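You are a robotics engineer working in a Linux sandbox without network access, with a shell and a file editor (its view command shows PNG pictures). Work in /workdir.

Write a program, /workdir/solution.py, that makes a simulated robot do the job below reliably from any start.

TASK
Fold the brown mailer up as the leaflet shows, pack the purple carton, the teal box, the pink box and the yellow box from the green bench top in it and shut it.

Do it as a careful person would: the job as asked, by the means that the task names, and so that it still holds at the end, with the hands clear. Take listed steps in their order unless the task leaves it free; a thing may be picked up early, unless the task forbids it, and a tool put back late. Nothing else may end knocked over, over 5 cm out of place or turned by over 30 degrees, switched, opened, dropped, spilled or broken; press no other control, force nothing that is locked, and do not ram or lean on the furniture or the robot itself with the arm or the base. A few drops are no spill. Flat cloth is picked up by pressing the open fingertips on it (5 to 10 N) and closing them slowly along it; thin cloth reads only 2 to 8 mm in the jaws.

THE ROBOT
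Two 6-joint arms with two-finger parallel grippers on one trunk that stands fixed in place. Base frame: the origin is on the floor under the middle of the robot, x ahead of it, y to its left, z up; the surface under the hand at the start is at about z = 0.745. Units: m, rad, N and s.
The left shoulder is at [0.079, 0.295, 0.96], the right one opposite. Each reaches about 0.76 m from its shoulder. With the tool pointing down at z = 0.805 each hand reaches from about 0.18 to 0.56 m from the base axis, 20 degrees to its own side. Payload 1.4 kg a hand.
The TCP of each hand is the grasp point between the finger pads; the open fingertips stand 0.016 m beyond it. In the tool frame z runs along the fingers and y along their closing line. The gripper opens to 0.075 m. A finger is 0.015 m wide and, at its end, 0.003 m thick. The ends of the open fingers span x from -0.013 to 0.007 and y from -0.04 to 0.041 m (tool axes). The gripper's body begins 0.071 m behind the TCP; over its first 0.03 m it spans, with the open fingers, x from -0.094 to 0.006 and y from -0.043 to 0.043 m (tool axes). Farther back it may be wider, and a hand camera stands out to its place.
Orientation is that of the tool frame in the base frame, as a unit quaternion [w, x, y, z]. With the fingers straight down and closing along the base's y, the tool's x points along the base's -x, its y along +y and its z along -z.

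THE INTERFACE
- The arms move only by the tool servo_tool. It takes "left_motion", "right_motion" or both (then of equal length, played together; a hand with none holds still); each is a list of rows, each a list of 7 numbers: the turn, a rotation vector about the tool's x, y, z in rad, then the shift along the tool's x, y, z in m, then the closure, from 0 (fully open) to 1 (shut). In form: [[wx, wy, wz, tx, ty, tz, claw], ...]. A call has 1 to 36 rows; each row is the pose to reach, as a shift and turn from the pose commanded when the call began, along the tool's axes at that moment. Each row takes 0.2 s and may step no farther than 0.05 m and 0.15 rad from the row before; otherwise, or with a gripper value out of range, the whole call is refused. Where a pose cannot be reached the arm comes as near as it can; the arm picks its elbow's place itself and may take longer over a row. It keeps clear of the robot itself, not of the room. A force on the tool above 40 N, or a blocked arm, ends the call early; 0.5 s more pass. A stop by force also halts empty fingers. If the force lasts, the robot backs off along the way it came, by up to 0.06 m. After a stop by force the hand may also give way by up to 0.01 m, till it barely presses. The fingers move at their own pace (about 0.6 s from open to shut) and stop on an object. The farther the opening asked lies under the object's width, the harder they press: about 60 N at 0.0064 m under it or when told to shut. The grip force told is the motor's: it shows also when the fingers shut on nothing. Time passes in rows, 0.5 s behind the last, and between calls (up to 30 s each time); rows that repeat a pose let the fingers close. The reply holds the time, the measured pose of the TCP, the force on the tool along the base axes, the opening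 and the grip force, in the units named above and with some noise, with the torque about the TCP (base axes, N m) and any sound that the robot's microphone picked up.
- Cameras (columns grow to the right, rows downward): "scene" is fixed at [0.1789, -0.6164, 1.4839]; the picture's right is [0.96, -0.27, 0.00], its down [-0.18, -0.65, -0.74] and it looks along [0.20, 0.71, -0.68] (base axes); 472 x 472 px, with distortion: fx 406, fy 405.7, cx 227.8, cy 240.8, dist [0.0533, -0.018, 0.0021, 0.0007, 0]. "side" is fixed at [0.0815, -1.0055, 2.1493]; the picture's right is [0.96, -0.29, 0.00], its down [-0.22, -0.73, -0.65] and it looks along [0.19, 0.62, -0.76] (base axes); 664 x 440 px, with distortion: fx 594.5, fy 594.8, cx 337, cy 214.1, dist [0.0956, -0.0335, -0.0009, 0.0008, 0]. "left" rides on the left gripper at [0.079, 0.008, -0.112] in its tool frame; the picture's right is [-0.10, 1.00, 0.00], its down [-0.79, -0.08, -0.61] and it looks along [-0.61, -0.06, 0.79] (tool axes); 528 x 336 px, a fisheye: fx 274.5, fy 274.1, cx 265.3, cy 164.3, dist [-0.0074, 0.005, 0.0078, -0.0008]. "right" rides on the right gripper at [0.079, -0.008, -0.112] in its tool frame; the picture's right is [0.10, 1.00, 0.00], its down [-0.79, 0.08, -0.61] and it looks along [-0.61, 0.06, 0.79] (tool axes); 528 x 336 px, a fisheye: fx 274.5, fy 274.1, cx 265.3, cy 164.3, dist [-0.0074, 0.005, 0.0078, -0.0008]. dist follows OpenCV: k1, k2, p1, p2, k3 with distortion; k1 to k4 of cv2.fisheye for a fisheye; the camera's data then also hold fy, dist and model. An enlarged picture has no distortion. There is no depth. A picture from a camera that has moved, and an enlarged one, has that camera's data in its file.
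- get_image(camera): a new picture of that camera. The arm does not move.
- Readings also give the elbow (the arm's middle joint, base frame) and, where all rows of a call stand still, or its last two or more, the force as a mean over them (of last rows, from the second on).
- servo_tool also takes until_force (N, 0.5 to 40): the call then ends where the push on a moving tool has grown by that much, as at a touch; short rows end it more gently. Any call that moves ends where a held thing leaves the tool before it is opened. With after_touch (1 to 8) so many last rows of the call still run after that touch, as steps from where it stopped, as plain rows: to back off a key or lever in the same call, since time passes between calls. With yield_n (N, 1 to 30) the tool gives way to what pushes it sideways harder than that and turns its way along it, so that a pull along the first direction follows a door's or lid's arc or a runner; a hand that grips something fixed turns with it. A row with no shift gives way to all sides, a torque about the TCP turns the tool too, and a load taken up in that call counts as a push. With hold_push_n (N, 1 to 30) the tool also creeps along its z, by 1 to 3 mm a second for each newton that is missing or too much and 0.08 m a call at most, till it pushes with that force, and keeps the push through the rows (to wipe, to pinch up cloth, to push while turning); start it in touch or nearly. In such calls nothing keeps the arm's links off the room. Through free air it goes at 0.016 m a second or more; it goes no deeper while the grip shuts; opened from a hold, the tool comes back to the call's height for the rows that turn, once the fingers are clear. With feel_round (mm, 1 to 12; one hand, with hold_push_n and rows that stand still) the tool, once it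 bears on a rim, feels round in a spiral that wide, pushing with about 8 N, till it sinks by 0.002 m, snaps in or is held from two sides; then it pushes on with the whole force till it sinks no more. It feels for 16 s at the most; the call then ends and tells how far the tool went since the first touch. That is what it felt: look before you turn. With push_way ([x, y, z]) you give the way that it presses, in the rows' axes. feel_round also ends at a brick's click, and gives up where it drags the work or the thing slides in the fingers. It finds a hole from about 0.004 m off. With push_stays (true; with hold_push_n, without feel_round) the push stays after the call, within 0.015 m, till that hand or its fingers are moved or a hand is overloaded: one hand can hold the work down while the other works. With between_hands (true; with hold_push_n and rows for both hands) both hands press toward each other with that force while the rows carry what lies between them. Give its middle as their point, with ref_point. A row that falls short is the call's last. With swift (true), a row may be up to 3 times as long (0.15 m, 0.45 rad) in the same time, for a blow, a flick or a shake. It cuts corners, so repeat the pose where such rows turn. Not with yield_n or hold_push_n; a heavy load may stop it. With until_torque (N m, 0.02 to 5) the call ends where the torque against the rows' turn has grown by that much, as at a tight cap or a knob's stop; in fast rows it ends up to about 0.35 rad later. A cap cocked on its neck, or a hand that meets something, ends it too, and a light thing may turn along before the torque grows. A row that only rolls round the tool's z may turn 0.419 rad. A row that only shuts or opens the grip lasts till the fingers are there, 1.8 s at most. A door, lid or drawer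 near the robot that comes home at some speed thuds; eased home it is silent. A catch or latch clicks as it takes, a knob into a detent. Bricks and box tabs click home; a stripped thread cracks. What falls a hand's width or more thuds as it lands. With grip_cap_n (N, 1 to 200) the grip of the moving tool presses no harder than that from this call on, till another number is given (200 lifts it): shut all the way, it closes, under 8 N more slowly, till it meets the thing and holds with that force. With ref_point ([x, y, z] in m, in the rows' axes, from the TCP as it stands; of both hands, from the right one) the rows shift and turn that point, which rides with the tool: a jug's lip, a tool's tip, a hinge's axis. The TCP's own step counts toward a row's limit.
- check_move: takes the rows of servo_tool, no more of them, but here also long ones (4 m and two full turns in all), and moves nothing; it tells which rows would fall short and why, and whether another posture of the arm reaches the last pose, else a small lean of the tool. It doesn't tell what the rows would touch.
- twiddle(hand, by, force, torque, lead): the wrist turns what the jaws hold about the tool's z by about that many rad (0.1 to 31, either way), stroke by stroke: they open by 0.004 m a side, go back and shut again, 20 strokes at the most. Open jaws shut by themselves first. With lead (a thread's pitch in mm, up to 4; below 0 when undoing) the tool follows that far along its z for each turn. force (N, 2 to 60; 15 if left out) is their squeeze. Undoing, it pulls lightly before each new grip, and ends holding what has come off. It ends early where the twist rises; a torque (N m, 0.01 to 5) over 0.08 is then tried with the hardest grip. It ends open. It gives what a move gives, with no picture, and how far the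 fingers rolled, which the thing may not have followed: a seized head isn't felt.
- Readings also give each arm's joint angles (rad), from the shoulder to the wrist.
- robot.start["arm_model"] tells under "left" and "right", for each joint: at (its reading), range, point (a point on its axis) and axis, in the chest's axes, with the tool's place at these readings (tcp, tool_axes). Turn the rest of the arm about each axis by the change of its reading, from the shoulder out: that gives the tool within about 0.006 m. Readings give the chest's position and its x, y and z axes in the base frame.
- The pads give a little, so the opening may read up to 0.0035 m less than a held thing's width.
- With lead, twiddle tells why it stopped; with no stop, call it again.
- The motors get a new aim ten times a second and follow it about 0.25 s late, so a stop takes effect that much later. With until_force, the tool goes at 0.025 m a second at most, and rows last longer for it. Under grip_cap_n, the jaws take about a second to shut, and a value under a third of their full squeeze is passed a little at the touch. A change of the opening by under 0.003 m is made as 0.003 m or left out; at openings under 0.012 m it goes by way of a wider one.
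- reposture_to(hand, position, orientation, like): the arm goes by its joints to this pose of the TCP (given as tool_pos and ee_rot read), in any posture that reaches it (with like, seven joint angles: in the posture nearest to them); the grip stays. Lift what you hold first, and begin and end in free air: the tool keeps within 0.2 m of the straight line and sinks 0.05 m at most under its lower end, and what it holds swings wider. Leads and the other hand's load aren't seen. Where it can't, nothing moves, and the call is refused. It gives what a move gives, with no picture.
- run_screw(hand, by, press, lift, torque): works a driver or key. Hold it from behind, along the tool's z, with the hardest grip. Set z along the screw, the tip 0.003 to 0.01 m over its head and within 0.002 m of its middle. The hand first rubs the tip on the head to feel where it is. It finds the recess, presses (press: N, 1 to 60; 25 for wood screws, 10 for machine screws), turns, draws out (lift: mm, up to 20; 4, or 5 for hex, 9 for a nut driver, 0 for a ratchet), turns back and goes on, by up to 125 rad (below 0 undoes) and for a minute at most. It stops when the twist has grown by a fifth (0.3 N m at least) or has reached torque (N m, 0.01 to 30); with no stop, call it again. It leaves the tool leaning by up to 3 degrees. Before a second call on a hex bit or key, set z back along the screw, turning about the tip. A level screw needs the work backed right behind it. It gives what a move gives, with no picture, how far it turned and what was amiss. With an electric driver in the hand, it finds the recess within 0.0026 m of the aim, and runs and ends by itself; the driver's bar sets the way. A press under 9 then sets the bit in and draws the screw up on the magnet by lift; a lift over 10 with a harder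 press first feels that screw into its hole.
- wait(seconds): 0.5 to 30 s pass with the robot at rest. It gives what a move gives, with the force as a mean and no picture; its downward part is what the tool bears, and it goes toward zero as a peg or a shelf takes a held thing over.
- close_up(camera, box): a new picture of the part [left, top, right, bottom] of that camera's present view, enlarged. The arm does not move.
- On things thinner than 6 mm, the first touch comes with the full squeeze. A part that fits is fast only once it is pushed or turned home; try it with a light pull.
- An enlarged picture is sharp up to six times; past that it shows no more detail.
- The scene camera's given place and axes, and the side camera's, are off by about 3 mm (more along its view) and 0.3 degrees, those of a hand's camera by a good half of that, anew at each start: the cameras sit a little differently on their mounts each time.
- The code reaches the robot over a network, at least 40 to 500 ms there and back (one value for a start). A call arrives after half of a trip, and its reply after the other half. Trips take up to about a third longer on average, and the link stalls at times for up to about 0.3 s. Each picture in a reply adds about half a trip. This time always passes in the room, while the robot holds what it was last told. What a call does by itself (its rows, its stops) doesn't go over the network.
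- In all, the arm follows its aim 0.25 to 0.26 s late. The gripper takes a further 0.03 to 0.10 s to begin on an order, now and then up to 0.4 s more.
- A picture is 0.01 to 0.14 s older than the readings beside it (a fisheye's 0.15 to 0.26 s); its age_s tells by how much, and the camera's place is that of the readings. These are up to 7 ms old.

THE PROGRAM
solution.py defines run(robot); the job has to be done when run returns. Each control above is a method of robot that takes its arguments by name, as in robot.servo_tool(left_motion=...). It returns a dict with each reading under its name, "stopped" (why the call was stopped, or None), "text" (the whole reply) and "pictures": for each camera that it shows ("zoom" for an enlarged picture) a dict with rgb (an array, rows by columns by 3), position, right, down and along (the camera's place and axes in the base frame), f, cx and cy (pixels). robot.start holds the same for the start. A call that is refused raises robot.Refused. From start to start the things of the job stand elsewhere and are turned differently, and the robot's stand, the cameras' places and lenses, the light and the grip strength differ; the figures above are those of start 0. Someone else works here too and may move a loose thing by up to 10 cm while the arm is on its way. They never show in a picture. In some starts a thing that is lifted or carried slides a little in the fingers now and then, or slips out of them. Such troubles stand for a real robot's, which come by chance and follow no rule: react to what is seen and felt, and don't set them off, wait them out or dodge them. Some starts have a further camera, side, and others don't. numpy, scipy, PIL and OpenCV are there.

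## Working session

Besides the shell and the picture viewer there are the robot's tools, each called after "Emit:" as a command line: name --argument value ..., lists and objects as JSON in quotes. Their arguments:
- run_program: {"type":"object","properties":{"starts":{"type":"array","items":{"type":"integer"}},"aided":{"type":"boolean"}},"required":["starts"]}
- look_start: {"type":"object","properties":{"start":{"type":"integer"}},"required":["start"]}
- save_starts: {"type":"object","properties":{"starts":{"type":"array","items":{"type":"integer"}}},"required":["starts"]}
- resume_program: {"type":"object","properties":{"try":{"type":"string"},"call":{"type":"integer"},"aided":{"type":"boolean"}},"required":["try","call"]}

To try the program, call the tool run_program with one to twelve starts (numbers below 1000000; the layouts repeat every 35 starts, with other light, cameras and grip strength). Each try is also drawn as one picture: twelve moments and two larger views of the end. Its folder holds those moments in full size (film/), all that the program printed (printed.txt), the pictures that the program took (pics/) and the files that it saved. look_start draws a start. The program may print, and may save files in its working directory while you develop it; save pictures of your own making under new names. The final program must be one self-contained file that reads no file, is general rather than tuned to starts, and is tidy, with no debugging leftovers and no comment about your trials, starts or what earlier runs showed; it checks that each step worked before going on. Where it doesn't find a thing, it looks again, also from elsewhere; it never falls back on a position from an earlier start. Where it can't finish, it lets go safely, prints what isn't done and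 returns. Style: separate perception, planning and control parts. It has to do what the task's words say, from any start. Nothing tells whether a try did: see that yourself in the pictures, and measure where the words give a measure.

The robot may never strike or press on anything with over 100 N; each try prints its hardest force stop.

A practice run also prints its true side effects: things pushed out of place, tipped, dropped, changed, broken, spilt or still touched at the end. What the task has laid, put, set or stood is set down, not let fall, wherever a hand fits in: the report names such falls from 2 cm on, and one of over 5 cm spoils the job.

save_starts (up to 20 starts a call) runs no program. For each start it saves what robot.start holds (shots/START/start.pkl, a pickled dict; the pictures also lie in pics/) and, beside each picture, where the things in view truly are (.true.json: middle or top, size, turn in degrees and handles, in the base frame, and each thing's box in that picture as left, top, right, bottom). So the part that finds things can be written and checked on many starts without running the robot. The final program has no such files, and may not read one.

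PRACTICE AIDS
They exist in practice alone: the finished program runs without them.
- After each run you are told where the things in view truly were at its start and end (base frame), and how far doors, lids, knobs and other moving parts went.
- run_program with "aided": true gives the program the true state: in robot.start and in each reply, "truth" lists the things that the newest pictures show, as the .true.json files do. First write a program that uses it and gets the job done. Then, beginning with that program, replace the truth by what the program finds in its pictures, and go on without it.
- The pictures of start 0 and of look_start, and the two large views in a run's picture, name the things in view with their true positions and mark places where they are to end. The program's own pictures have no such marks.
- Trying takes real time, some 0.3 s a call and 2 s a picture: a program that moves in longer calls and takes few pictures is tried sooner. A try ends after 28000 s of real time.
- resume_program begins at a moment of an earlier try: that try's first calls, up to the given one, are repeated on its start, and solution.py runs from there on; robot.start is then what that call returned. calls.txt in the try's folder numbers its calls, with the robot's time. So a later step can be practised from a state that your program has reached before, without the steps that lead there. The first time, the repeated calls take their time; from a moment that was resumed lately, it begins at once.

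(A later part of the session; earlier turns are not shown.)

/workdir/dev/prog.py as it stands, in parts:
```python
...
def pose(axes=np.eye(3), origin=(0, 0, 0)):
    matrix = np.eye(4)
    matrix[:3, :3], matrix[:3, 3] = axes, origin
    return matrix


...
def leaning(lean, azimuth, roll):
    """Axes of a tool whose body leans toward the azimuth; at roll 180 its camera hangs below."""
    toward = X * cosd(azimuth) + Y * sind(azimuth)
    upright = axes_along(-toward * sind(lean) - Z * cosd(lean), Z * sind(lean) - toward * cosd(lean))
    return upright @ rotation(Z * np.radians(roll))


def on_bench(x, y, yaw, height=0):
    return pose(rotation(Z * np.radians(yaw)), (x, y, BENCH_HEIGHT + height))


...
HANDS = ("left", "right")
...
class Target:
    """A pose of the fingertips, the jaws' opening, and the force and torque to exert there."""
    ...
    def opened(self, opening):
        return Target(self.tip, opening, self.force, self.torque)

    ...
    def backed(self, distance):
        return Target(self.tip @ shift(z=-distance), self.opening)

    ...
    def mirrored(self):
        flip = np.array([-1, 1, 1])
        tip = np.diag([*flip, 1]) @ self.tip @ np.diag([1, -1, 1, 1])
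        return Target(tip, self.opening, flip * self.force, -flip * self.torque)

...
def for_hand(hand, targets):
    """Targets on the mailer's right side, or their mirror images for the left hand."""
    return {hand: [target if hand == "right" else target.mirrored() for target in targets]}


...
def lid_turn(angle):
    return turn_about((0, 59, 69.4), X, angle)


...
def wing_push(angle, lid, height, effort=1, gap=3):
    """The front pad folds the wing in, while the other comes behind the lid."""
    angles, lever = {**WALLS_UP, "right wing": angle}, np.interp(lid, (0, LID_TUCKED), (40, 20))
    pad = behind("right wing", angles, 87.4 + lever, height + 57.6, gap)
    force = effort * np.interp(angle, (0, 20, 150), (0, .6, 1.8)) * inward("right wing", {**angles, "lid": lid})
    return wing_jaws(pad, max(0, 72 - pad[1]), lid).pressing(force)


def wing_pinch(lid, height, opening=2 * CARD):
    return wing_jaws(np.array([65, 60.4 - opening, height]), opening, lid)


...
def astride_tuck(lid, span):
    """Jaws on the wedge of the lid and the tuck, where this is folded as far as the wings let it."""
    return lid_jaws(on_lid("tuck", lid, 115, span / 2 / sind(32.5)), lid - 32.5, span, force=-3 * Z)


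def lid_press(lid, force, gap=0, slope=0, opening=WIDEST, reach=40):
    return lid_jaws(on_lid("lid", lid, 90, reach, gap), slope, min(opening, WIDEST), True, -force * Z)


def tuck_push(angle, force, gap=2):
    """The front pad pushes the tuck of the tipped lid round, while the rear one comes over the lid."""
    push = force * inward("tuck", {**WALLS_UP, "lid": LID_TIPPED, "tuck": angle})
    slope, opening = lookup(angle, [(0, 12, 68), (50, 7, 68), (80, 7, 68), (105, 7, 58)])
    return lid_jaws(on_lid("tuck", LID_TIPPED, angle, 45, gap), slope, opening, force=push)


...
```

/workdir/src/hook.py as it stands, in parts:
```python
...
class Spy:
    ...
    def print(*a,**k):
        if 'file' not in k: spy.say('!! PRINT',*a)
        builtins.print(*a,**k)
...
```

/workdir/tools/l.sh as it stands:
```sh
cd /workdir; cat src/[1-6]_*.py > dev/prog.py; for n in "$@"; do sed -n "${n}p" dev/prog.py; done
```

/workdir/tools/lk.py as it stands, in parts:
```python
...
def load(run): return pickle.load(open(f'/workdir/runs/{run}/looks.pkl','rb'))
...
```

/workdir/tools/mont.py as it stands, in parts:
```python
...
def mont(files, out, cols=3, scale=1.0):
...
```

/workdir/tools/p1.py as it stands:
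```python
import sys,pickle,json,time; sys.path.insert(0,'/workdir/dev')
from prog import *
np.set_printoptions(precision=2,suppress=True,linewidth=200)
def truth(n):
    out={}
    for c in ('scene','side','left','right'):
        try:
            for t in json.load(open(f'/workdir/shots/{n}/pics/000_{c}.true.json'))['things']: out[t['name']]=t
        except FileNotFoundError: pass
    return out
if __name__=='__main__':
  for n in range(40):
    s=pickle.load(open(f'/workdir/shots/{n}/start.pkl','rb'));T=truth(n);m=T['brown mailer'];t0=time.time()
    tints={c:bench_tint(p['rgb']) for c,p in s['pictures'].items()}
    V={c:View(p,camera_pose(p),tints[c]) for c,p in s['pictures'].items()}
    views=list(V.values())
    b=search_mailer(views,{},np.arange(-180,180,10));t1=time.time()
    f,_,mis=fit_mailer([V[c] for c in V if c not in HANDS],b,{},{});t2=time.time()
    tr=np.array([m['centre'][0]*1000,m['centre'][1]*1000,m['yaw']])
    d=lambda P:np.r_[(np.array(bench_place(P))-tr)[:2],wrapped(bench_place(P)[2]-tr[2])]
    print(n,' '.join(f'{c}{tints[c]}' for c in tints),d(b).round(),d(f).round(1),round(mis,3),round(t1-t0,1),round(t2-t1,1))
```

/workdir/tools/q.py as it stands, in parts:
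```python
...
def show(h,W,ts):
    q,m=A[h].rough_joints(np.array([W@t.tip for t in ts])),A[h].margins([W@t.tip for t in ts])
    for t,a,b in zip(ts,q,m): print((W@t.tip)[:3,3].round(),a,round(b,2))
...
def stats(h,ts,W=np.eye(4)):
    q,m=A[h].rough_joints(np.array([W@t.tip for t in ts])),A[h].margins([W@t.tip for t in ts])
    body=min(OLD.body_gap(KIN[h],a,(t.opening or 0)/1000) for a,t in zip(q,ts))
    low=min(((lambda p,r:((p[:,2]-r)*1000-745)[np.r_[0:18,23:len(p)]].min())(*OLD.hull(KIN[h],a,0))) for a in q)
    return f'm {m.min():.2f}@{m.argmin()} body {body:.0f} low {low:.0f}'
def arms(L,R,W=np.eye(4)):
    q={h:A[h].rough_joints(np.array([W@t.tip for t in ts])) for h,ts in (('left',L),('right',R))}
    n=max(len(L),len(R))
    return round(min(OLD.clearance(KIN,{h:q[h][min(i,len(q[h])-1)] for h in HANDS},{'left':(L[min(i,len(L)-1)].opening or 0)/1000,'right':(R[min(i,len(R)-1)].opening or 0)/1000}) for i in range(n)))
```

```bash
cd /workdir && for s in 14 1 9 8 3; do echo "--- $s"; awk '/== STEP fold the lid/{f=1} f' runs/076_start$s/log.txt | grep -E "fold_tuck|push_over|LOOK fold_wings" | head -9 | sed -E -e 's/; the commanded.*//' -e 's/ (pu|te|pi|ye)\(.*//' | cut -c1-175; done
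```

```text
--- 14
#570 1146s LOOK fold_wings d(1.9 -0.7 -0.1) lid=-1/0 mis 0.029 0.1s 
#582 1174s LOOK fold_wings d(1.4 -1.9 -0.5) lid=-0/0 mis 0.031 0.2s 
#583 1181s fold_tuck l(-65 6 126)e(0 -2 -3)F(0 0 -2)w6.0 | b=91 lid=40 M(416 2 2 -88 1)
#584 1184s fold_tuck r(30 -2 207)e(-7 0 -2) | 
#585 1185s fold_tuck r(30 -11 199)e(1 1 -3) | 
#586 1187s push_over l(-65 6 126)e(2 -4 -7)r(3 1 -1)F(-0 0 -2)w6.0 r(30 -28 169)e(0 5 9)F(0 -0 -3) | lid=45 tuck=14
#587 1189s push_over l(-65 6 126)e(3 -4 -8)r(5 2 -2)F(0 -2 -2)w6.2 r(30 -26 142)e(-2 19 27)r(5 2 1)F(0 3 -5) | lid=47 tuck=11 M(420 3 2 -89 0)
#588 1191s push_over l(-65 6 126)e(2 -3 -9)r(4 2 -1)F(0 -5 -2)w6.2 r(30 -17 123)e(-8 27 32)r(8 2 1)F(-0 7 -5) | tuck=2
#589 1194s fold_tuck l(-65 6 126)e(2 -4 -12)F(0 0 -2)w8.4 r(30 -15 121)e(-11 22 16)r(5 2 1)F(0 0 -3) | lid=49 tuck=-1 M(423 3 1 -87 0)
--- 1
#525 994s LOOK fold_wings d(-1.3 -1.0 -0.4) lid=2/1 mis 0.020 0.2s 
#537 1020s LOOK fold_wings d(-0.9 -0.7 -0.6) lid=1/-0 mis 0.039 0.2s 
#538 1026s fold_tuck l(-65 6 126)e(-0 -2 -0)F(0 0 -2)w5.9 | b=91 lid=40 M(411 10 4 -87 1)
#539 1029s fold_tuck r(30 -2 207)e(-9 -4 -1) | 
#540 1030s fold_tuck r(30 -11 199)e(-2 -0 -2) | 
#541 1032s push_over l(-65 6 126)e(1 -5 -4)F(0 0 -2)w5.9 r(30 -28 169)e(-2 4 13)F(0 -0 -3) | lid=43 tuck=13 M(410 10 1 -88 0)
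#542 1034s push_over l(-65 6 126)e(3 -6 -6)r(4 1 -2)F(0 -2 -2)w6.3 r(30 -26 142)e(-9 33 17)r(7 2 1)F(-0 3 -6) | lid=46 tuck=3
#543 1035s push_over l(-65 6 126)e(3 -5 -5)r(4 1 -2)F(0 -4 -2)w5.9 r(30 -17 123)e(-7 24 32)r(7 2 1)F(0 6 -4) | M(413 10 2 -87 0)
#544 1038s fold_tuck l(-65 6 126)e(1 -5 -9)r(3 2 -1)F(0 0 -2)w7.7 r(30 -15 121)e(-12 16 20)r(4 3 1)F(0 0 -3) | lid=48 tuck=0 M(418 12 1 -86 0)
--- 9
#527 1086s LOOK fold_wings d(1.3 -0.0 0.3) lid=1/1 mis 0.018 0.2s 
#563 1160s LOOK fold_wings d(1.0 -0.3 1.5) lid=2/0 mis 0.032 0.2s 
#575 1188s LOOK fold_wings d(1.0 -0.4 -0.1) lid=3/1 mis 0.040 0.2s 
#576 1195s fold_tuck l(-65 6 126)e(0 -3 -2)F(0 0 -2)w5.7 | b=91 lid=41 M(419 5 3 -88 1)
#577 1198s fold_tuck r(30 -2 207)e(-8 -2 -2) | 
#578 1199s fold_tuck r(30 -11 199)e(-0 3 -1) | tuck=2
#579 1202s push_over l(-65 6 126)e(3 -4 -5)r(3 1 -1)F(-0 0 -2)w5.7 r(30 -28 169)e(-1 9 11)F(-0 -0 -3) | lid=44 tuck=14
#580 1204s push_over l(-65 6 126)e(3 -3 -6)r(7 2 -2)F(-0 -2 -2)w5.9 r(30 -26 142)e(-1 2 30)F(-0 3 -6)R(-1 5 23) | lid=48 M(422 7 3 -90 1)
#581 1206s push_over l(-65 6 126)e(4 -3 -7)r(4 1 -1)F(-0 -5 -2)w5.9 r(30 -17 123)e(-12 51 14)r(10 3 0)F(0 7 -5) | lid=46 tuck=1 M(421 4 1 -89 0)
--- 8
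#509 982s LOOK fold_wings d(0.4 -0.8 -0.8) lid=2/1 mis 0.020 0.2s 
#521 1008s LOOK fold_wings d(0.1 -0.7 -0.8) lid=2/0 mis 0.029 0.2s 
#522 1014s fold_tuck l(-65 6 126)e(-3 -1 -2)F(0 0 -2)w5.4 | b=91 lid=40 M(412 4 4 -90 2)
#523 1017s fold_tuck r(30 -2 207)e(-11 7 3) | 
#524 1018s fold_tuck r(30 -11 199)e(0 1 -3) | 
#525 1021s push_over l(-65 6 126)e(1 -4 -6)F(-0 0 -2)w5.7 r(30 -28 169)e(2 2 7)F(0 -0 -3) | lid=44 tuck=20
#526 1023s push_over l(-65 6 126)e(2 -3 -5)r(5 2 -2)F(0 -2 -2)w5.7 r(30 -26 142)e(2 -3 29)F(-0 2 -5) | lid=46 tuck=23
#527 1024s push_over l(-65 6 126)e(0 1 -7)r(4 2 -1)F(0 -5 -2)w5.7 r(30 -17 123)e(-5 27 38)r(6 3 0)F(0 7 -5) | tuck=10 M(420 5 1 -89 0)
#528 1027s fold_tuck l(-65 6 126)e(4 -8 -6)r(2 0 -2)F(0 0 -2)w6.0 r(30 -15 121)e(-16 35 4)r(6 5 1)F(0 0 -3)w29.7 | lid=44 M(407 0 1 -91 0)
--- 3
#497 922s LOOK fold_wings d(0.2 0.7 -0.8) lid=1/1 mis 0.015 0.2s 
#509 947s LOOK fold_wings d(-0.2 -0.4 -1.2) lid=1/0 mis 0.028 0.2s 
#510 953s fold_tuck l(-65 6 126)e(-1 -1 -1)F(0 0 -2)w4.8 | b=91 lid=40 M(423 -2 2 -89 1)
#511 956s fold_tuck r(30 -2 207)e(-6 -1 -1) | 
#512 957s fold_tuck r(30 -11 199)e(1 2 -3) | 
#513 959s push_over l(-65 6 126)e(0 -2 -4)F(-0 0 -2)w4.8 r(30 -28 169)e(-2 5 8)F(-0 -0 -3) | lid=43 tuck=23
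#514 961s push_over l(-65 6 126)e(1 -2 -4)F(-0 -2 -2)w4.8 r(30 -26 142)e(-1 1 -3)F(0 2 -5) | tuck=68
#515 962s push_over l(-65 6 126)e(0 0 -4)F(-0 -3 -2)w4.8 r(30 -17 123)e(-1 -1 3)F(0 4 -3) | tuck=88 M(427 -1 1 -88 0)
#516 964s push_over l(-65 6 126)e(0 0 -4)F(-0 -3 -2)w4.8 r(30 -17 123)e(-1 1 1)F(0 4 -3) | tuck=91
```

```bash
cd /workdir && ls runs/076_start14/pics | awk -F_ '$1+0>=576 && $1+0<=584' ; ls runs/076_start14/film; grep -n "def leaning" -A8 src/*.py; grep -n "def axes_along" -A6 src/*.py; cat tools/mont.py | head -20; grep -n "flare\|FLARE\|43" tools/q.py tools/dry2.py | head
```

```text
579_zoom.json
579_zoom.png
580_zoom.json
580_zoom.png
581_zoom.json
581_zoom.png
00_0s.png
01_41s.png
02_77s.png
03_142s.png
04_229s.png
05_324s.png
06_528s.png
07_688s.png
08_857s.png
09_1056s.png
10_1237s.png
11_1479s.png
src/1_geometry.py:104:def leaning(lean, azimuth, roll):
src/1_geometry.py-105-    """Axes of a tool whose body leans toward the azimuth; at roll 180 its camera hangs below."""
src/1_geometry.py-106-    toward = X * cosd(azimuth) + Y * sind(azimuth)
src/1_geometry.py-107-    upright = axes_along(-toward * sind(lean) - Z * cosd(lean), Z * sind(lean) - toward * cosd(lean))
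src/1_geometry.py-108-    return upright @ rotation(Z * np.radians(roll))
src/1_geometry.py-109-
src/1_geometry.py-110-
src/1_geometry.py-111-def on_bench(x, y, yaw, height=0):
src/1_geometry.py-112-    return pose(rotation(Z * np.radians(yaw)), (x, y, BENCH_HEIGHT + height))
src/1_geometry.py:97:def axes_along(z, x):
src/1_geometry.py-98-    """Axes with the given z, and their x as near to the given x as it can be."""
src/1_geometry.py-99-    z = unit(z)
src/1_geometry.py-100-    x = unit(x - z * (z @ x))
src/1_geometry.py-101-    return np.column_stack([x, np.cross(z, x), z])
src/1_geometry.py-102-
src/1_geometry.py-103-
import sys, cv2, numpy as np
def mont(files, out, cols=3, scale=1.0):
    ims=[cv2.imread(f) if isinstance(f,str) else f for f in files]
    ims=[i for i in ims if i is not None]
    ims=[cv2.resize(i,None,fx=scale,fy=scale,interpolation=cv2.INTER_CUBIC if scale>1 else cv2.INTER_AREA) for i in ims]
    h=max(i.shape[0] for i in ims); w=max(i.shape[1] for i in ims)
    rows=(len(ims)+cols-1)//cols
    M=np.zeros((rows*h,cols*w,3),np.uint8)
    for k,i in enumerate(ims):
        r,c=divmod(k,cols); M[r*h:r*h+i.shape[0],c*w:c*w+i.shape[1]]=i
    cv2.imwrite(out,M)
if __name__=='__main__':
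    mont(sys.argv[4:],sys.argv[1],int(sys.argv[2]),float(sys.argv[3]))
```

```bash
cd /workdir && python3 tools/mont.py v/a.png 2 1.0 runs/076_start14/pics/579_zoom.png runs/076_start14/pics/580_zoom.png runs/076_start14/pics/581_zoom.png runs/076_start14/film/10_1237s.png && python3 -c "
import cv2;print(cv2.imread('/workdir/v/a.png').shape)"
```

```text
(1056, 1328, 3)
```

View /workdir/v/a.png

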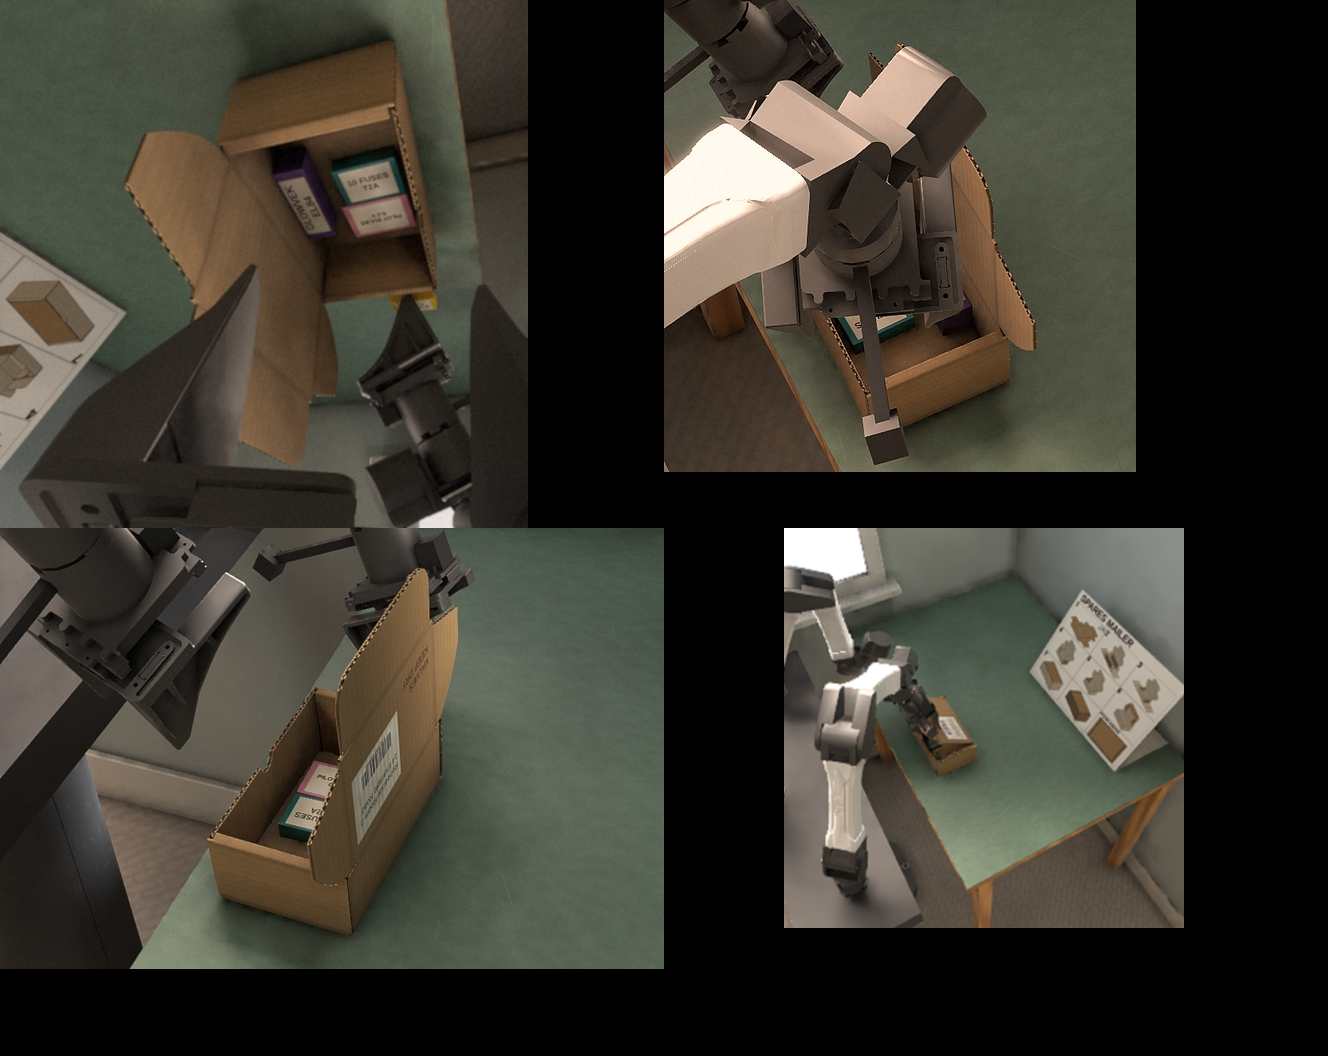

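```bash
cd /workdir && python3 - <<'E'
import pickle,cv2,sys,numpy as np
sys.path.insert(0,'tools')
from mont import mont
ims=[]
for run,n in (('076_start14',582),('076_start9',575),('076_start20',520)):
    L=pickle.load(open(f'runs/{run}/looks.pkl','rb'))
    for l in L:
        if l['kind']=='mailer' and l['n']==n:
            for v in l['views'][:2]: ims.append(cv2.imdecode(v[0]['png'],1)[:,:,::-1])
            break
mont(ims,'v/a.png',3,0.9)
E
```

```text
(no output)
```

View /workdir/v/a.png

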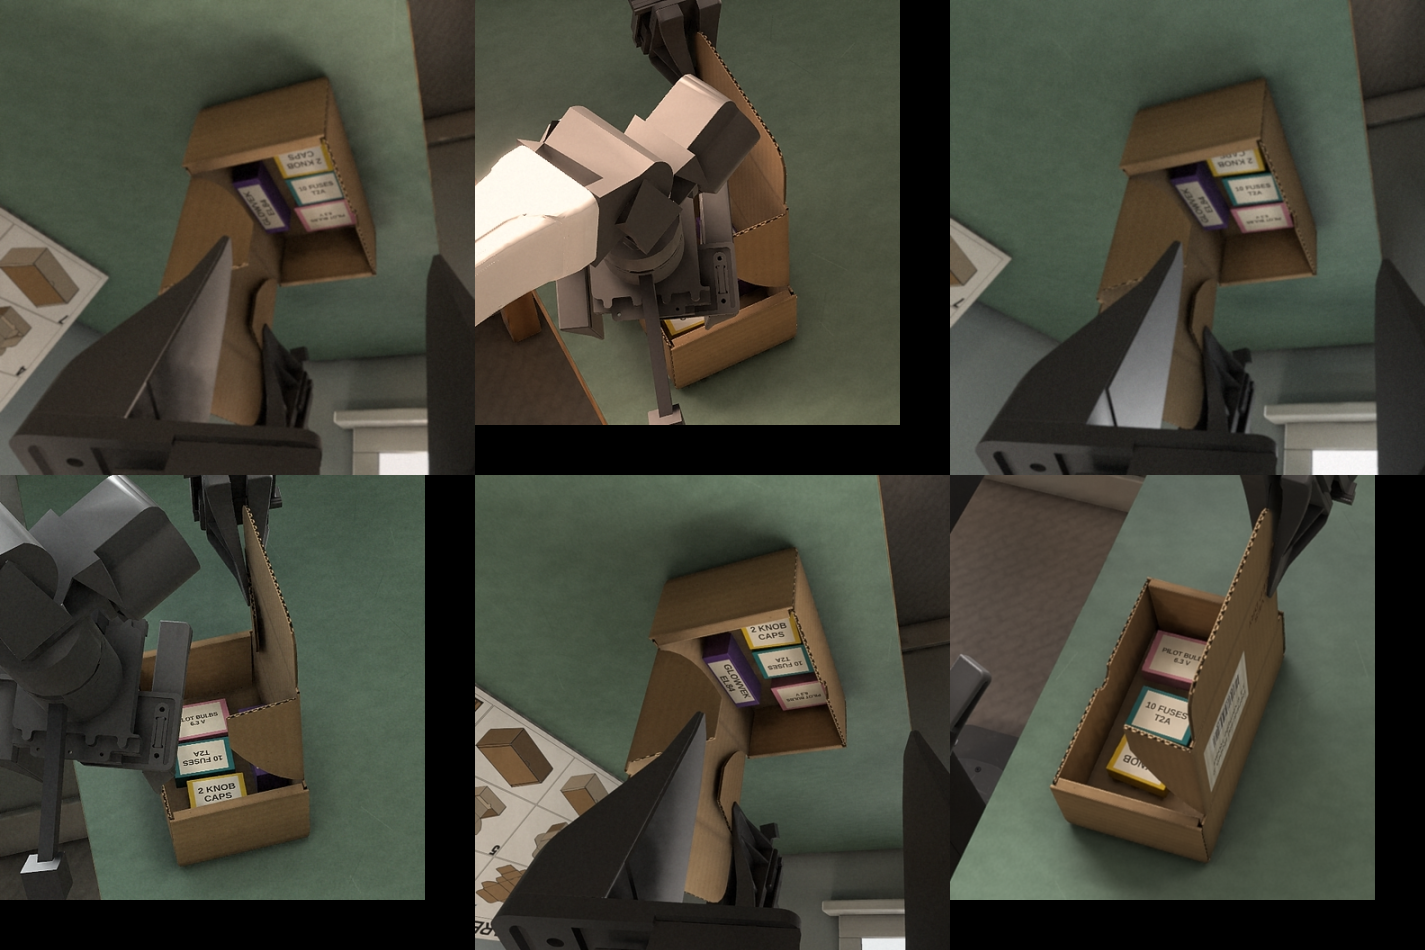

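```bash
cd /workdir && sed -n '/^class Arm/,/^CARD/p' src/2_models.py; sed -n '/^class Bench/,$p' src/2_models.py; cat tools/q.py
```

```text
class Arm:
    """The kinematics of one arm, with the errors of its readings."""

    # Joint offsets, sag of three joints, shift and turn of the foot and of the camera's mount, and play.
    ERROR_SIZES = np.array([.02, .03, .03, .08, .03, .04, .05, .08, .1,
                            15, 15, 6, .005, .005, .04, 2, 2, 3, .003, .003, .003, .004, .002, .006])
    GIVE = 0.078                                                    # unread bending, as a share of the lag
    PLAY_LAG = np.array([4, 12, 10, 12, 12, 12]) / 1000             # the lag that takes up the play
    CENTRE = np.array([350.0, 0, 780])

    def __init__(self, hand, start):
        model, chest = start["arm_model"][hand], np.array(start["chest position"])
        self.side = SIDE[hand]
        self.points = (np.array(model["point"])[JOINTS] + chest) * 1000
        self.axes = unit(np.array(model["axis"])[JOINTS])
        self.home = np.array(model["at"])[JOINTS]
        self.low, self.high = np.array(model["range"])[JOINTS].T
        self.low[2] = max(self.low[2], .4)      # the elbow is never stretched out straight
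        tool_axes = Rotation.from_matrix(np.array(model["tool_axes"]).T).as_matrix()
        self.home_tip = pose(tool_axes, (model["tcp"] + chest) * 1000) @ TIP
        self.shoulder = np.append(self.points[0, :2], self.points[1, 2])
        self.errors = np.zeros(len(self.ERROR_SIZES))

    def chain(self, joints):
        """The tip's pose as it is read, and a point on each joint's axis and that axis."""
        moved, points, axes = np.eye(4), [], []
        for point, axis, angle in zip(self.points, self.axes, joints - self.home):
            points.append(carried(moved, point))
            axes.append(moved[:3, :3] @ axis)
            turn = rotation(axis * angle)
            moved = moved @ pose(turn, point - turn @ point)
        return moved @ self.home_tip, np.array(points), np.array(axes)

    def torques(self, joints, force, torque):
        """The joint torques (N mm) that exert a force and a torque at the tip."""
        tip, points, axes = self.chain(joints)
        return np.cross(axes, tip[:3, 3] - points) @ force + axes @ torque

    def sag_load(self, joints):
        """The weight's torque (N m) on the three joints that sag, less its usual value."""
        tip, points, axes = self.chain(joints)
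        centres = [points[1:3].mean(0), points[2:4].mean(0), points[4], carried(tip, (-43, 0, -116))]
        torque = np.zeros(6)
        for centre, mass, bearers in zip(centres, (1.4, 1.0, 0.7, 0.9), (2, 3, 4, 6)):
            lever = (centre - points[:bearers]) / 1000
            torque[:bearers] -= 9.81 * mass * (axes[:bearers, 0] * lever[:, 1] - axes[:bearers, 1] * lever[:, 0])
        return torque[1:4] - (8, 5, 0.8)

    def foot(self, errors):
        axes = rotation(errors[12:15])
        return pose(axes, errors[9:12] + self.CENTRE - axes @ self.CENTRE)

    @staticmethod
    def mount(errors):
        return pose(rotation(errors[18:21]), errors[15:18])

    def unread(self, lag, errors=None):
        """How far the links trail their readings, when these trail their orders by a lag."""
        errors = self.errors if errors is None else errors
        return self.GIVE * lag + errors[[21, 22, 22, 23, 23, 23]] * np.clip(lag / self.PLAY_LAG, -1, 1)

    def true_tip(self, joints, errors=None, load=None):
        errors = self.errors if errors is None else errors
        load = self.sag_load(joints) if load is None else load
        bent = joints + errors[:6] + np.r_[0, errors[6:9] * load / 100, 0, 0]
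        return self.foot(errors) @ self.chain(bent)[0]

    def calibrate(self, sightings):
        """Fits the errors to sightings: joint readings, their lag, and the tip's pose as its camera saw it."""
        loads = [self.sag_load(joints) for joints, _, _ in sightings]

        def misses(errors):
            rows = []
            for (joints, lag, seen), load in zip(sightings, loads):
                miss = inverse(seen) @ self.true_tip(joints - self.unread(lag, errors), errors, load) @ self.mount(errors)
                rows.append(np.r_[miss[:3, 3], 200 * cv2.Rodrigues(miss[:3, :3])[0].ravel()])
            return np.array(rows)

        self.errors = least_squares(lambda errors: np.r_[misses(errors).ravel() * 2, errors / self.ERROR_SIZES],
                                    self.errors, x_scale=self.ERROR_SIZES, method="lm", xtol=1e-3).x
        return length(misses(self.errors))

    def rough_joints(self, tips):
        """Joint angles for many tip poses, in closed form."""
        axes, along = tips[:, :3, :3], tips[:, :3, 2]
        wrist = tips[:, :3, 3] + axes @ (-43, 0, -182.3) - self.shoulder
        swing = np.arctan2(wrist[:, 1], wrist[:, 0])
        outward = np.column_stack([np.cos(swing), np.sin(swing), 0 * swing])
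        sideways = np.arcsin(np.clip((along * np.cross(Z, outward)).sum(1), -1, 1))
        pitch = np.arctan2(-along[:, 2], (along * outward).sum(1))
        pitch = np.where(pitch < -1.6, pitch + 2 * np.pi, pitch)
        out, up = length(wrist[:, :2]) - 20 - 74 * np.cos(pitch), wrist[:, 2] + 74 * np.sin(pitch)
        upper, lower, crank = 264.0, np.hypot(245, 60), np.arctan2(60, 245)
        bend = np.arccos(np.clip((out ** 2 + up ** 2 - upper ** 2 - lower ** 2) / (2 * upper * lower), -1, 1))
        lift = np.arctan2(out, up) - np.arctan2(lower * np.sin(bend), upper + lower * np.cos(bend))
        unrolled = -np.sin(pitch)[:, None] * outward - np.cos(pitch)[:, None] * Z
        roll = np.arctan2((axes[:, :, 0] * np.cross(along, unrolled)).sum(1), (axes[:, :, 0] * unrolled).sum(1))
        return np.column_stack([self.side * swing, lift, bend + crank, pitch - lift - bend - crank + np.pi / 2,
                                np.pi / 2 - self.side * sideways, self.side * roll])

    def margins(self, tips):
        """For many tip poses, how far the joints keep from their limits."""
        joints = self.rough_joints(inverse(self.foot(self.errors)) @ np.array(tips)) - self.errors[:6]
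        return np.minimum(joints - self.low, self.high - joints).min(1)

    def halfway(self, first, second):
        """A pose between two others, with the wrist turned the way that its joints allow."""
        joints = self.rough_joints(np.array([first, second])).mean(0)
        return pose(self.chain(joints)[0][:3, :3], between(first, second, .5)[:3, 3])

    def joints_for(self, tip):
        """The joint readings at which the fingertips truly are at a pose."""
        asked = tip
        for _ in range(3):
            joints = self.rough_joints(asked[None])[0]
            reached = self.true_tip(joints)
            asked = tip @ inverse(reached) @ asked
        joints = np.clip(self.rough_joints(asked[None])[0], self.low, self.high)
        if length((self.true_tip(joints) - tip)[:3, 3]) > 30:
            raise Failed("a pose is out of reach")
        return joints


CARD = 2.8
class Bench:
    """The room on the bench. A window sill stands out over its left end."""

    SILL_DEPTH, SILL_UNDERSIDE = 62, 855

    def __init__(self, front, back, left):
        self.front, self.back, self.left = front, back, left
        aside = float(np.clip(left - 570, -100, 0))
        self.parking_row = 440 + aside
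        # Where the mailer lies for each job. At first it is turned, so that its lid keeps clear of the leaflet.
        self.for_front = on_bench(np.clip(back - 265, 372, 385), 40 + aside / 3, -42)
        self.for_back = on_bench(np.clip(back - 265, 372, 385), 40 + aside, -42)
        self.for_ears = on_bench(373, 0, -90)
        self.for_right_side = on_bench(395, 0, -90)
        self.for_left_side = on_bench(395, aside, -90)
        self.for_packing = on_bench(387, 0, -90)
        self.for_lid = on_bench(408, 0, -90)


BOX_SIZES = {"purple carton": (82, 28, 28), "teal box": (56, 40, 16), "pink box": (62, 42, 17),
             "yellow box": (52, 38, 16)}


import sys,pickle; sys.path.insert(0,'/workdir/dev')
from prog import *
import prog
np.set_printoptions(precision=2,suppress=True,linewidth=200)
S=pickle.load(open('/workdir/shots/0/start.pkl','rb'));A={h:Arm(h,S) for h in HANDS}
def show(h,W,ts):
    q,m=A[h].rough_joints(np.array([W@t.tip for t in ts])),A[h].margins([W@t.tip for t in ts])
    for t,a,b in zip(ts,q,m): print((W@t.tip)[:3,3].round(),a,round(b,2))
import rig as OLD
from arm import Kin
KIN={h:Kin(S['arm_model'][h]) for h in HANDS}
def stats(h,ts,W=np.eye(4)):
    q,m=A[h].rough_joints(np.array([W@t.tip for t in ts])),A[h].margins([W@t.tip for t in ts])
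    body=min(OLD.body_gap(KIN[h],a,(t.opening or 0)/1000) for a,t in zip(q,ts))
    low=min(((lambda p,r:((p[:,2]-r)*1000-745)[np.r_[0:18,23:len(p)]].min())(*OLD.hull(KIN[h],a,0))) for a in q)
    return f'm {m.min():.2f}@{m.argmin()} body {body:.0f} low {low:.0f}'
def arms(L,R,W=np.eye(4)):
    q={h:A[h].rough_joints(np.array([W@t.tip for t in ts])) for h,ts in (('left',L),('right',R))}
    n=max(len(L),len(R))
    return round(min(OLD.clearance(KIN,{h:q[h][min(i,len(q[h])-1)] for h in HANDS},{'left':(L[min(i,len(L)-1)].opening or 0)/1000,'right':(R[min(i,len(R)-1)].opening or 0)/1000}) for i in range(n)))
```

```bash
cd /workdir && sh tools/l.sh >/dev/null 2>&1; cat > /tmp/t1.py <<'E'
import sys; sys.path.insert(0,'/workdir/tools')
from q import *
print(A['left'].low,A['left'].high)
for x,yaw in ((408,-90),(420,-94),(395,-90)):
  W=on_bench(x,0,yaw)
  for h in (122,147):
    print(x,yaw,h)
    ready=wing_push(0,0,h,0,28).opened(0)
    ts=[ready.backed(60),ready,wing_push(0,0,h),wing_push(45,0,h),wing_pinch(0,h),wing_pinch(42,h),wing_pinch(53,h),wing_pinch(65,h),wing_pinch(65,h).backed(70)]
    ts=[t.mirrored() for t in ts]
    if x==408 and h==122: show('left',W,ts)
    print(' '.join(stats('left',[t],W) +' |' for t in ts))
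E
python3 /tmp/t1.py
```

```text
[-2.5831 -1.5359  0.4    -1.5359  0.0349 -2.0595] [3.0194 2.0595 3.0543 1.5359 3.1067 2.0595]
408 -90 122
[496. 183. 889.] [-0.0824  0.8085  1.2922  1.2419  0.3923 -1.7878] 0.27
[496. 127. 867.] [ 0.0448  0.7467  1.4934  0.791   0.3865 -1.4516] 0.35
[476. 127. 867.] [ 0.0471  0.6728  1.6237  0.7292  0.3867 -1.4457] 0.35
[461. 119. 867.] [ 0.0702  0.6126  1.7298  0.6273  0.39   -1.3853] 0.36
[466.  65. 867.] [ 0.1994  0.5995  1.7822  0.304   0.4304 -1.076 ] 0.4
[431.  65. 853.] [ 0.2681  0.4551  2.4791 -0.8444  0.5959 -1.2124] 0.56
[424.  65. 845.] [ 0.287   0.5635  2.5775 -1.1808  0.6358 -1.2798] 0.36
[419.  65. 835.] [ 0.2919  0.6102  2.5918 -1.2443  0.6404 -1.2767] 0.29
[398. 130. 851.] [ 0.0677  0.428   2.713  -1.0123  0.4398 -1.475 ] 0.34
m 0.27@0 body 230 low 93 | m 0.35@0 body 236 low 71 | m 0.35@0 body 238 low 71 | m 0.36@0 body 235 low 71 | m 0.40@0 body 229 low 71 | m 0.56@0 body 96 low 66 | m 0.36@0 body 59 low 63 | m 0.29@0 body 50 low 53 | m 0.34@0 body 50 low 69 |
408 -90 147
m 0.21@0 body 234 low 118 | m 0.35@0 body 242 low 96 | m 0.35@0 body 245 low 96 | m 0.36@0 body 244 low 96 | m 0.40@0 body 239 low 96 | m 0.51@0 body 95 low 84 | m 0.36@0 body 51 low 78 | m 0.26@0 body 36 low 64 | m 0.25@0 body 43 low 79 |
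420 -94 122
m 0.01@0 body 205 low 93 | m 0.35@0 body 218 low 71 | m 0.35@0 body 228 low 71 | m 0.35@0 body 235 low 71 | m 0.37@0 body 234 low 71 | m 0.48@0 body 124 low 66 | m 0.50@0 body 86 low 63 | m 0.46@0 body 78 low 53 | m 0.32@0 body 85 low 69 |
420 -94 147
m -0.08@0 body 207 low 118 | m 0.35@0 body 222 low 96 | m 0.35@0 body 232 low 96 | m 0.35@0 body 240 low 96 | m 0.37@0 body 241 low 96 | m 0.48@0 body 121 low 84 | m 0.50@0 body 76 low 78 | m 0.43@0 body 62 low 64 | m 0.32@0 body 75 low 79 |
395 -90 122
m 0.27@0 body 236 low 93 | m 0.35@0 body 237 low 71 | m 0.35@0 body 237 low 71 | m 0.36@0 body 227 low 71 | m 0.40@0 body 225 low 71 | m 0.52@0 body 85 low 66 | m 0.31@0 body 47 low 63 | m 0.24@0 body 38 low 53 | m 0.29@0 body 41 low 69 |
395 -90 147
m 0.25@0 body 240 low 118 | m 0.35@0 body 244 low 96 | m 0.35@0 body 246 low 96 | m 0.36@0 body 232 low 96 | m 0.40@0 body 236 low 96 | m 0.46@0 body 85 low 84 | m 0.32@0 body 41 low 78 | m 0.21@0 body 25 low 64 | m 0.19@0 body 37 low 79 |
```

```bash
cd /workdir && cat > /tmp/t1.py <<'E'
import sys; sys.path.insert(0,'/workdir/tools')
from q import *
def pin(lid,lean,h=122,az=0):
    return Target(lid_turn(lid)@pose(leaning(lean,az,180),(65,57.6,h)),0).mirrored()
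for x,yaw in ((408,-90),(400,-90),(420,-94),(415,-84)):
  W=on_bench(x,0,yaw)
  for lean in (68,75,82):
    print(x,yaw,lean,' '.join(stats('left',[pin(l,lean)],W).replace('@0','') +' |' for l in (0,42,53,60,66)))
  print('  right',' '.join(stats('right',[t],W).replace('@0','') +' |' for t in (astride_tuck(42,42),astride_tuck(65,42),lid_press(90,14),tuck_push(0,0))))
  ready=wing_push(0,0,122,0,28).opened(0)
  print('  ready',[stats(h,for_hand(h,[ready.backed(45),ready])[h],W) for h in HANDS])
  print('  arms',[arms([pin(l,68)],[t],W) for l,t in ((42,tuck_push(0,0)),(42,tuck_push(50,0)),(42,tuck_push(105,0)),(65,astride_tuck(65,42)))])
E
python3 /tmp/t1.py
```

```text
408 -90 68 m 0.40 body 229 low 71 | m 0.56 body 96 low 66 | m 0.36 body 59 low 63 | m 0.14 body 38 low 61 | m -0.04 body 25 low 59 |
408 -90 75 m 0.28 body 218 low 53 | m 0.41 body 96 low 52 | m 0.29 body 65 low 52 | m 0.10 body 50 low 52 | m -0.05 body 40 low 52 |
408 -90 82 m 0.17 body 198 low 36 | m 0.26 body 97 low 39 | m 0.18 body 75 low 42 | m 0.04 body 64 low 43 | m -0.08 body 58 low 45 |
  right m 0.51 body 169 low 196 | m 1.08 body 105 low 137 | m 0.56 body 126 low 151 | m 0.28 body 186 low 268 |
  ready ['m 0.35@1 body 233 low 71', 'm 0.35@1 body 233 low 71']
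  arms [61, 43, 29, 29]
400 -90 68 m 0.40 body 227 low 71 | m 0.54 body 89 low 66 | m 0.33 body 52 low 63 | m 0.11 body 31 low 61 | m -0.08 body 17 low 59 |
400 -90 75 m 0.28 body 214 low 53 | m 0.41 body 89 low 52 | m 0.26 body 58 low 52 | m 0.07 body 42 low 52 | m -0.09 body 32 low 52 |
400 -90 82 m 0.17 body 194 low 36 | m 0.26 body 89 low 39 | m 0.15 body 67 low 42 | m 0.00 body 56 low 43 | m -0.11 body 50 low 45 |
  right m 0.53 body 162 low 196 | m 1.08 body 99 low 137 | m 0.57 body 118 low 151 | m 0.30 body 179 low 268 |
  ready ['m 0.35@0 body 236 low 71', 'm 0.35@1 body 236 low 71']
  arms [61, 43, 29, 29]
420 -94 68 m 0.37 body 234 low 71 | m 0.48 body 124 low 66 | m 0.50 body 86 low 63 | m 0.30 body 66 low 61 | m 0.11 body 53 low 59 |
420 -94 75 m 0.25 body 229 low 53 | m 0.32 body 128 low 52 | m 0.34 body 96 low 52 | m 0.28 body 79 low 52 | m 0.12 body 69 low 52 |
420 -94 82 m 0.13 body 219 low 36 | m 0.18 body 131 low 39 | m 0.19 body 106 low 42 | m 0.20 body 95 low 43 | m 0.11 body 87 low 45 |
  right m 0.47 body 181 low 196 | m 1.06 body 117 low 137 | m 0.52 body 137 low 151 | m 0.24 body 196 low 268 |
  ready ['m 0.12@0 body 210 low 71', 'm 0.35@0 body 237 low 71']
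  arms [61, 43, 29, 29]
415 -84 68 m 0.45 body 217 low 71 | m 0.51 body 79 low 65 | m 0.23 body 43 low 63 | m 0.03 body 23 low 61 | m -0.14 body 10 low 59 |
415 -84 75 m 0.34 body 200 low 53 | m 0.41 body 76 low 52 | m 0.14 body 47 low 52 | m -0.03 body 32 low 52 | m -0.17 body 24 low 52 |
415 -84 82 m 0.25 body 174 low 36 | m 0.22 body 76 low 39 | m 0.02 body 55 low 42 | m -0.11 body 46 low 43 | m -0.21 body 40 low 45 |
  right m 0.53 body 171 low 196 | m 1.11 body 111 low 137 | m 0.56 body 135 low 151 | m 0.30 body 194 low 268 |
  ready ['m 0.35@0 body 235 low 71', 'm 0.02@0 body 203 low 71']
  arms [61, 43, 29, 29]
```

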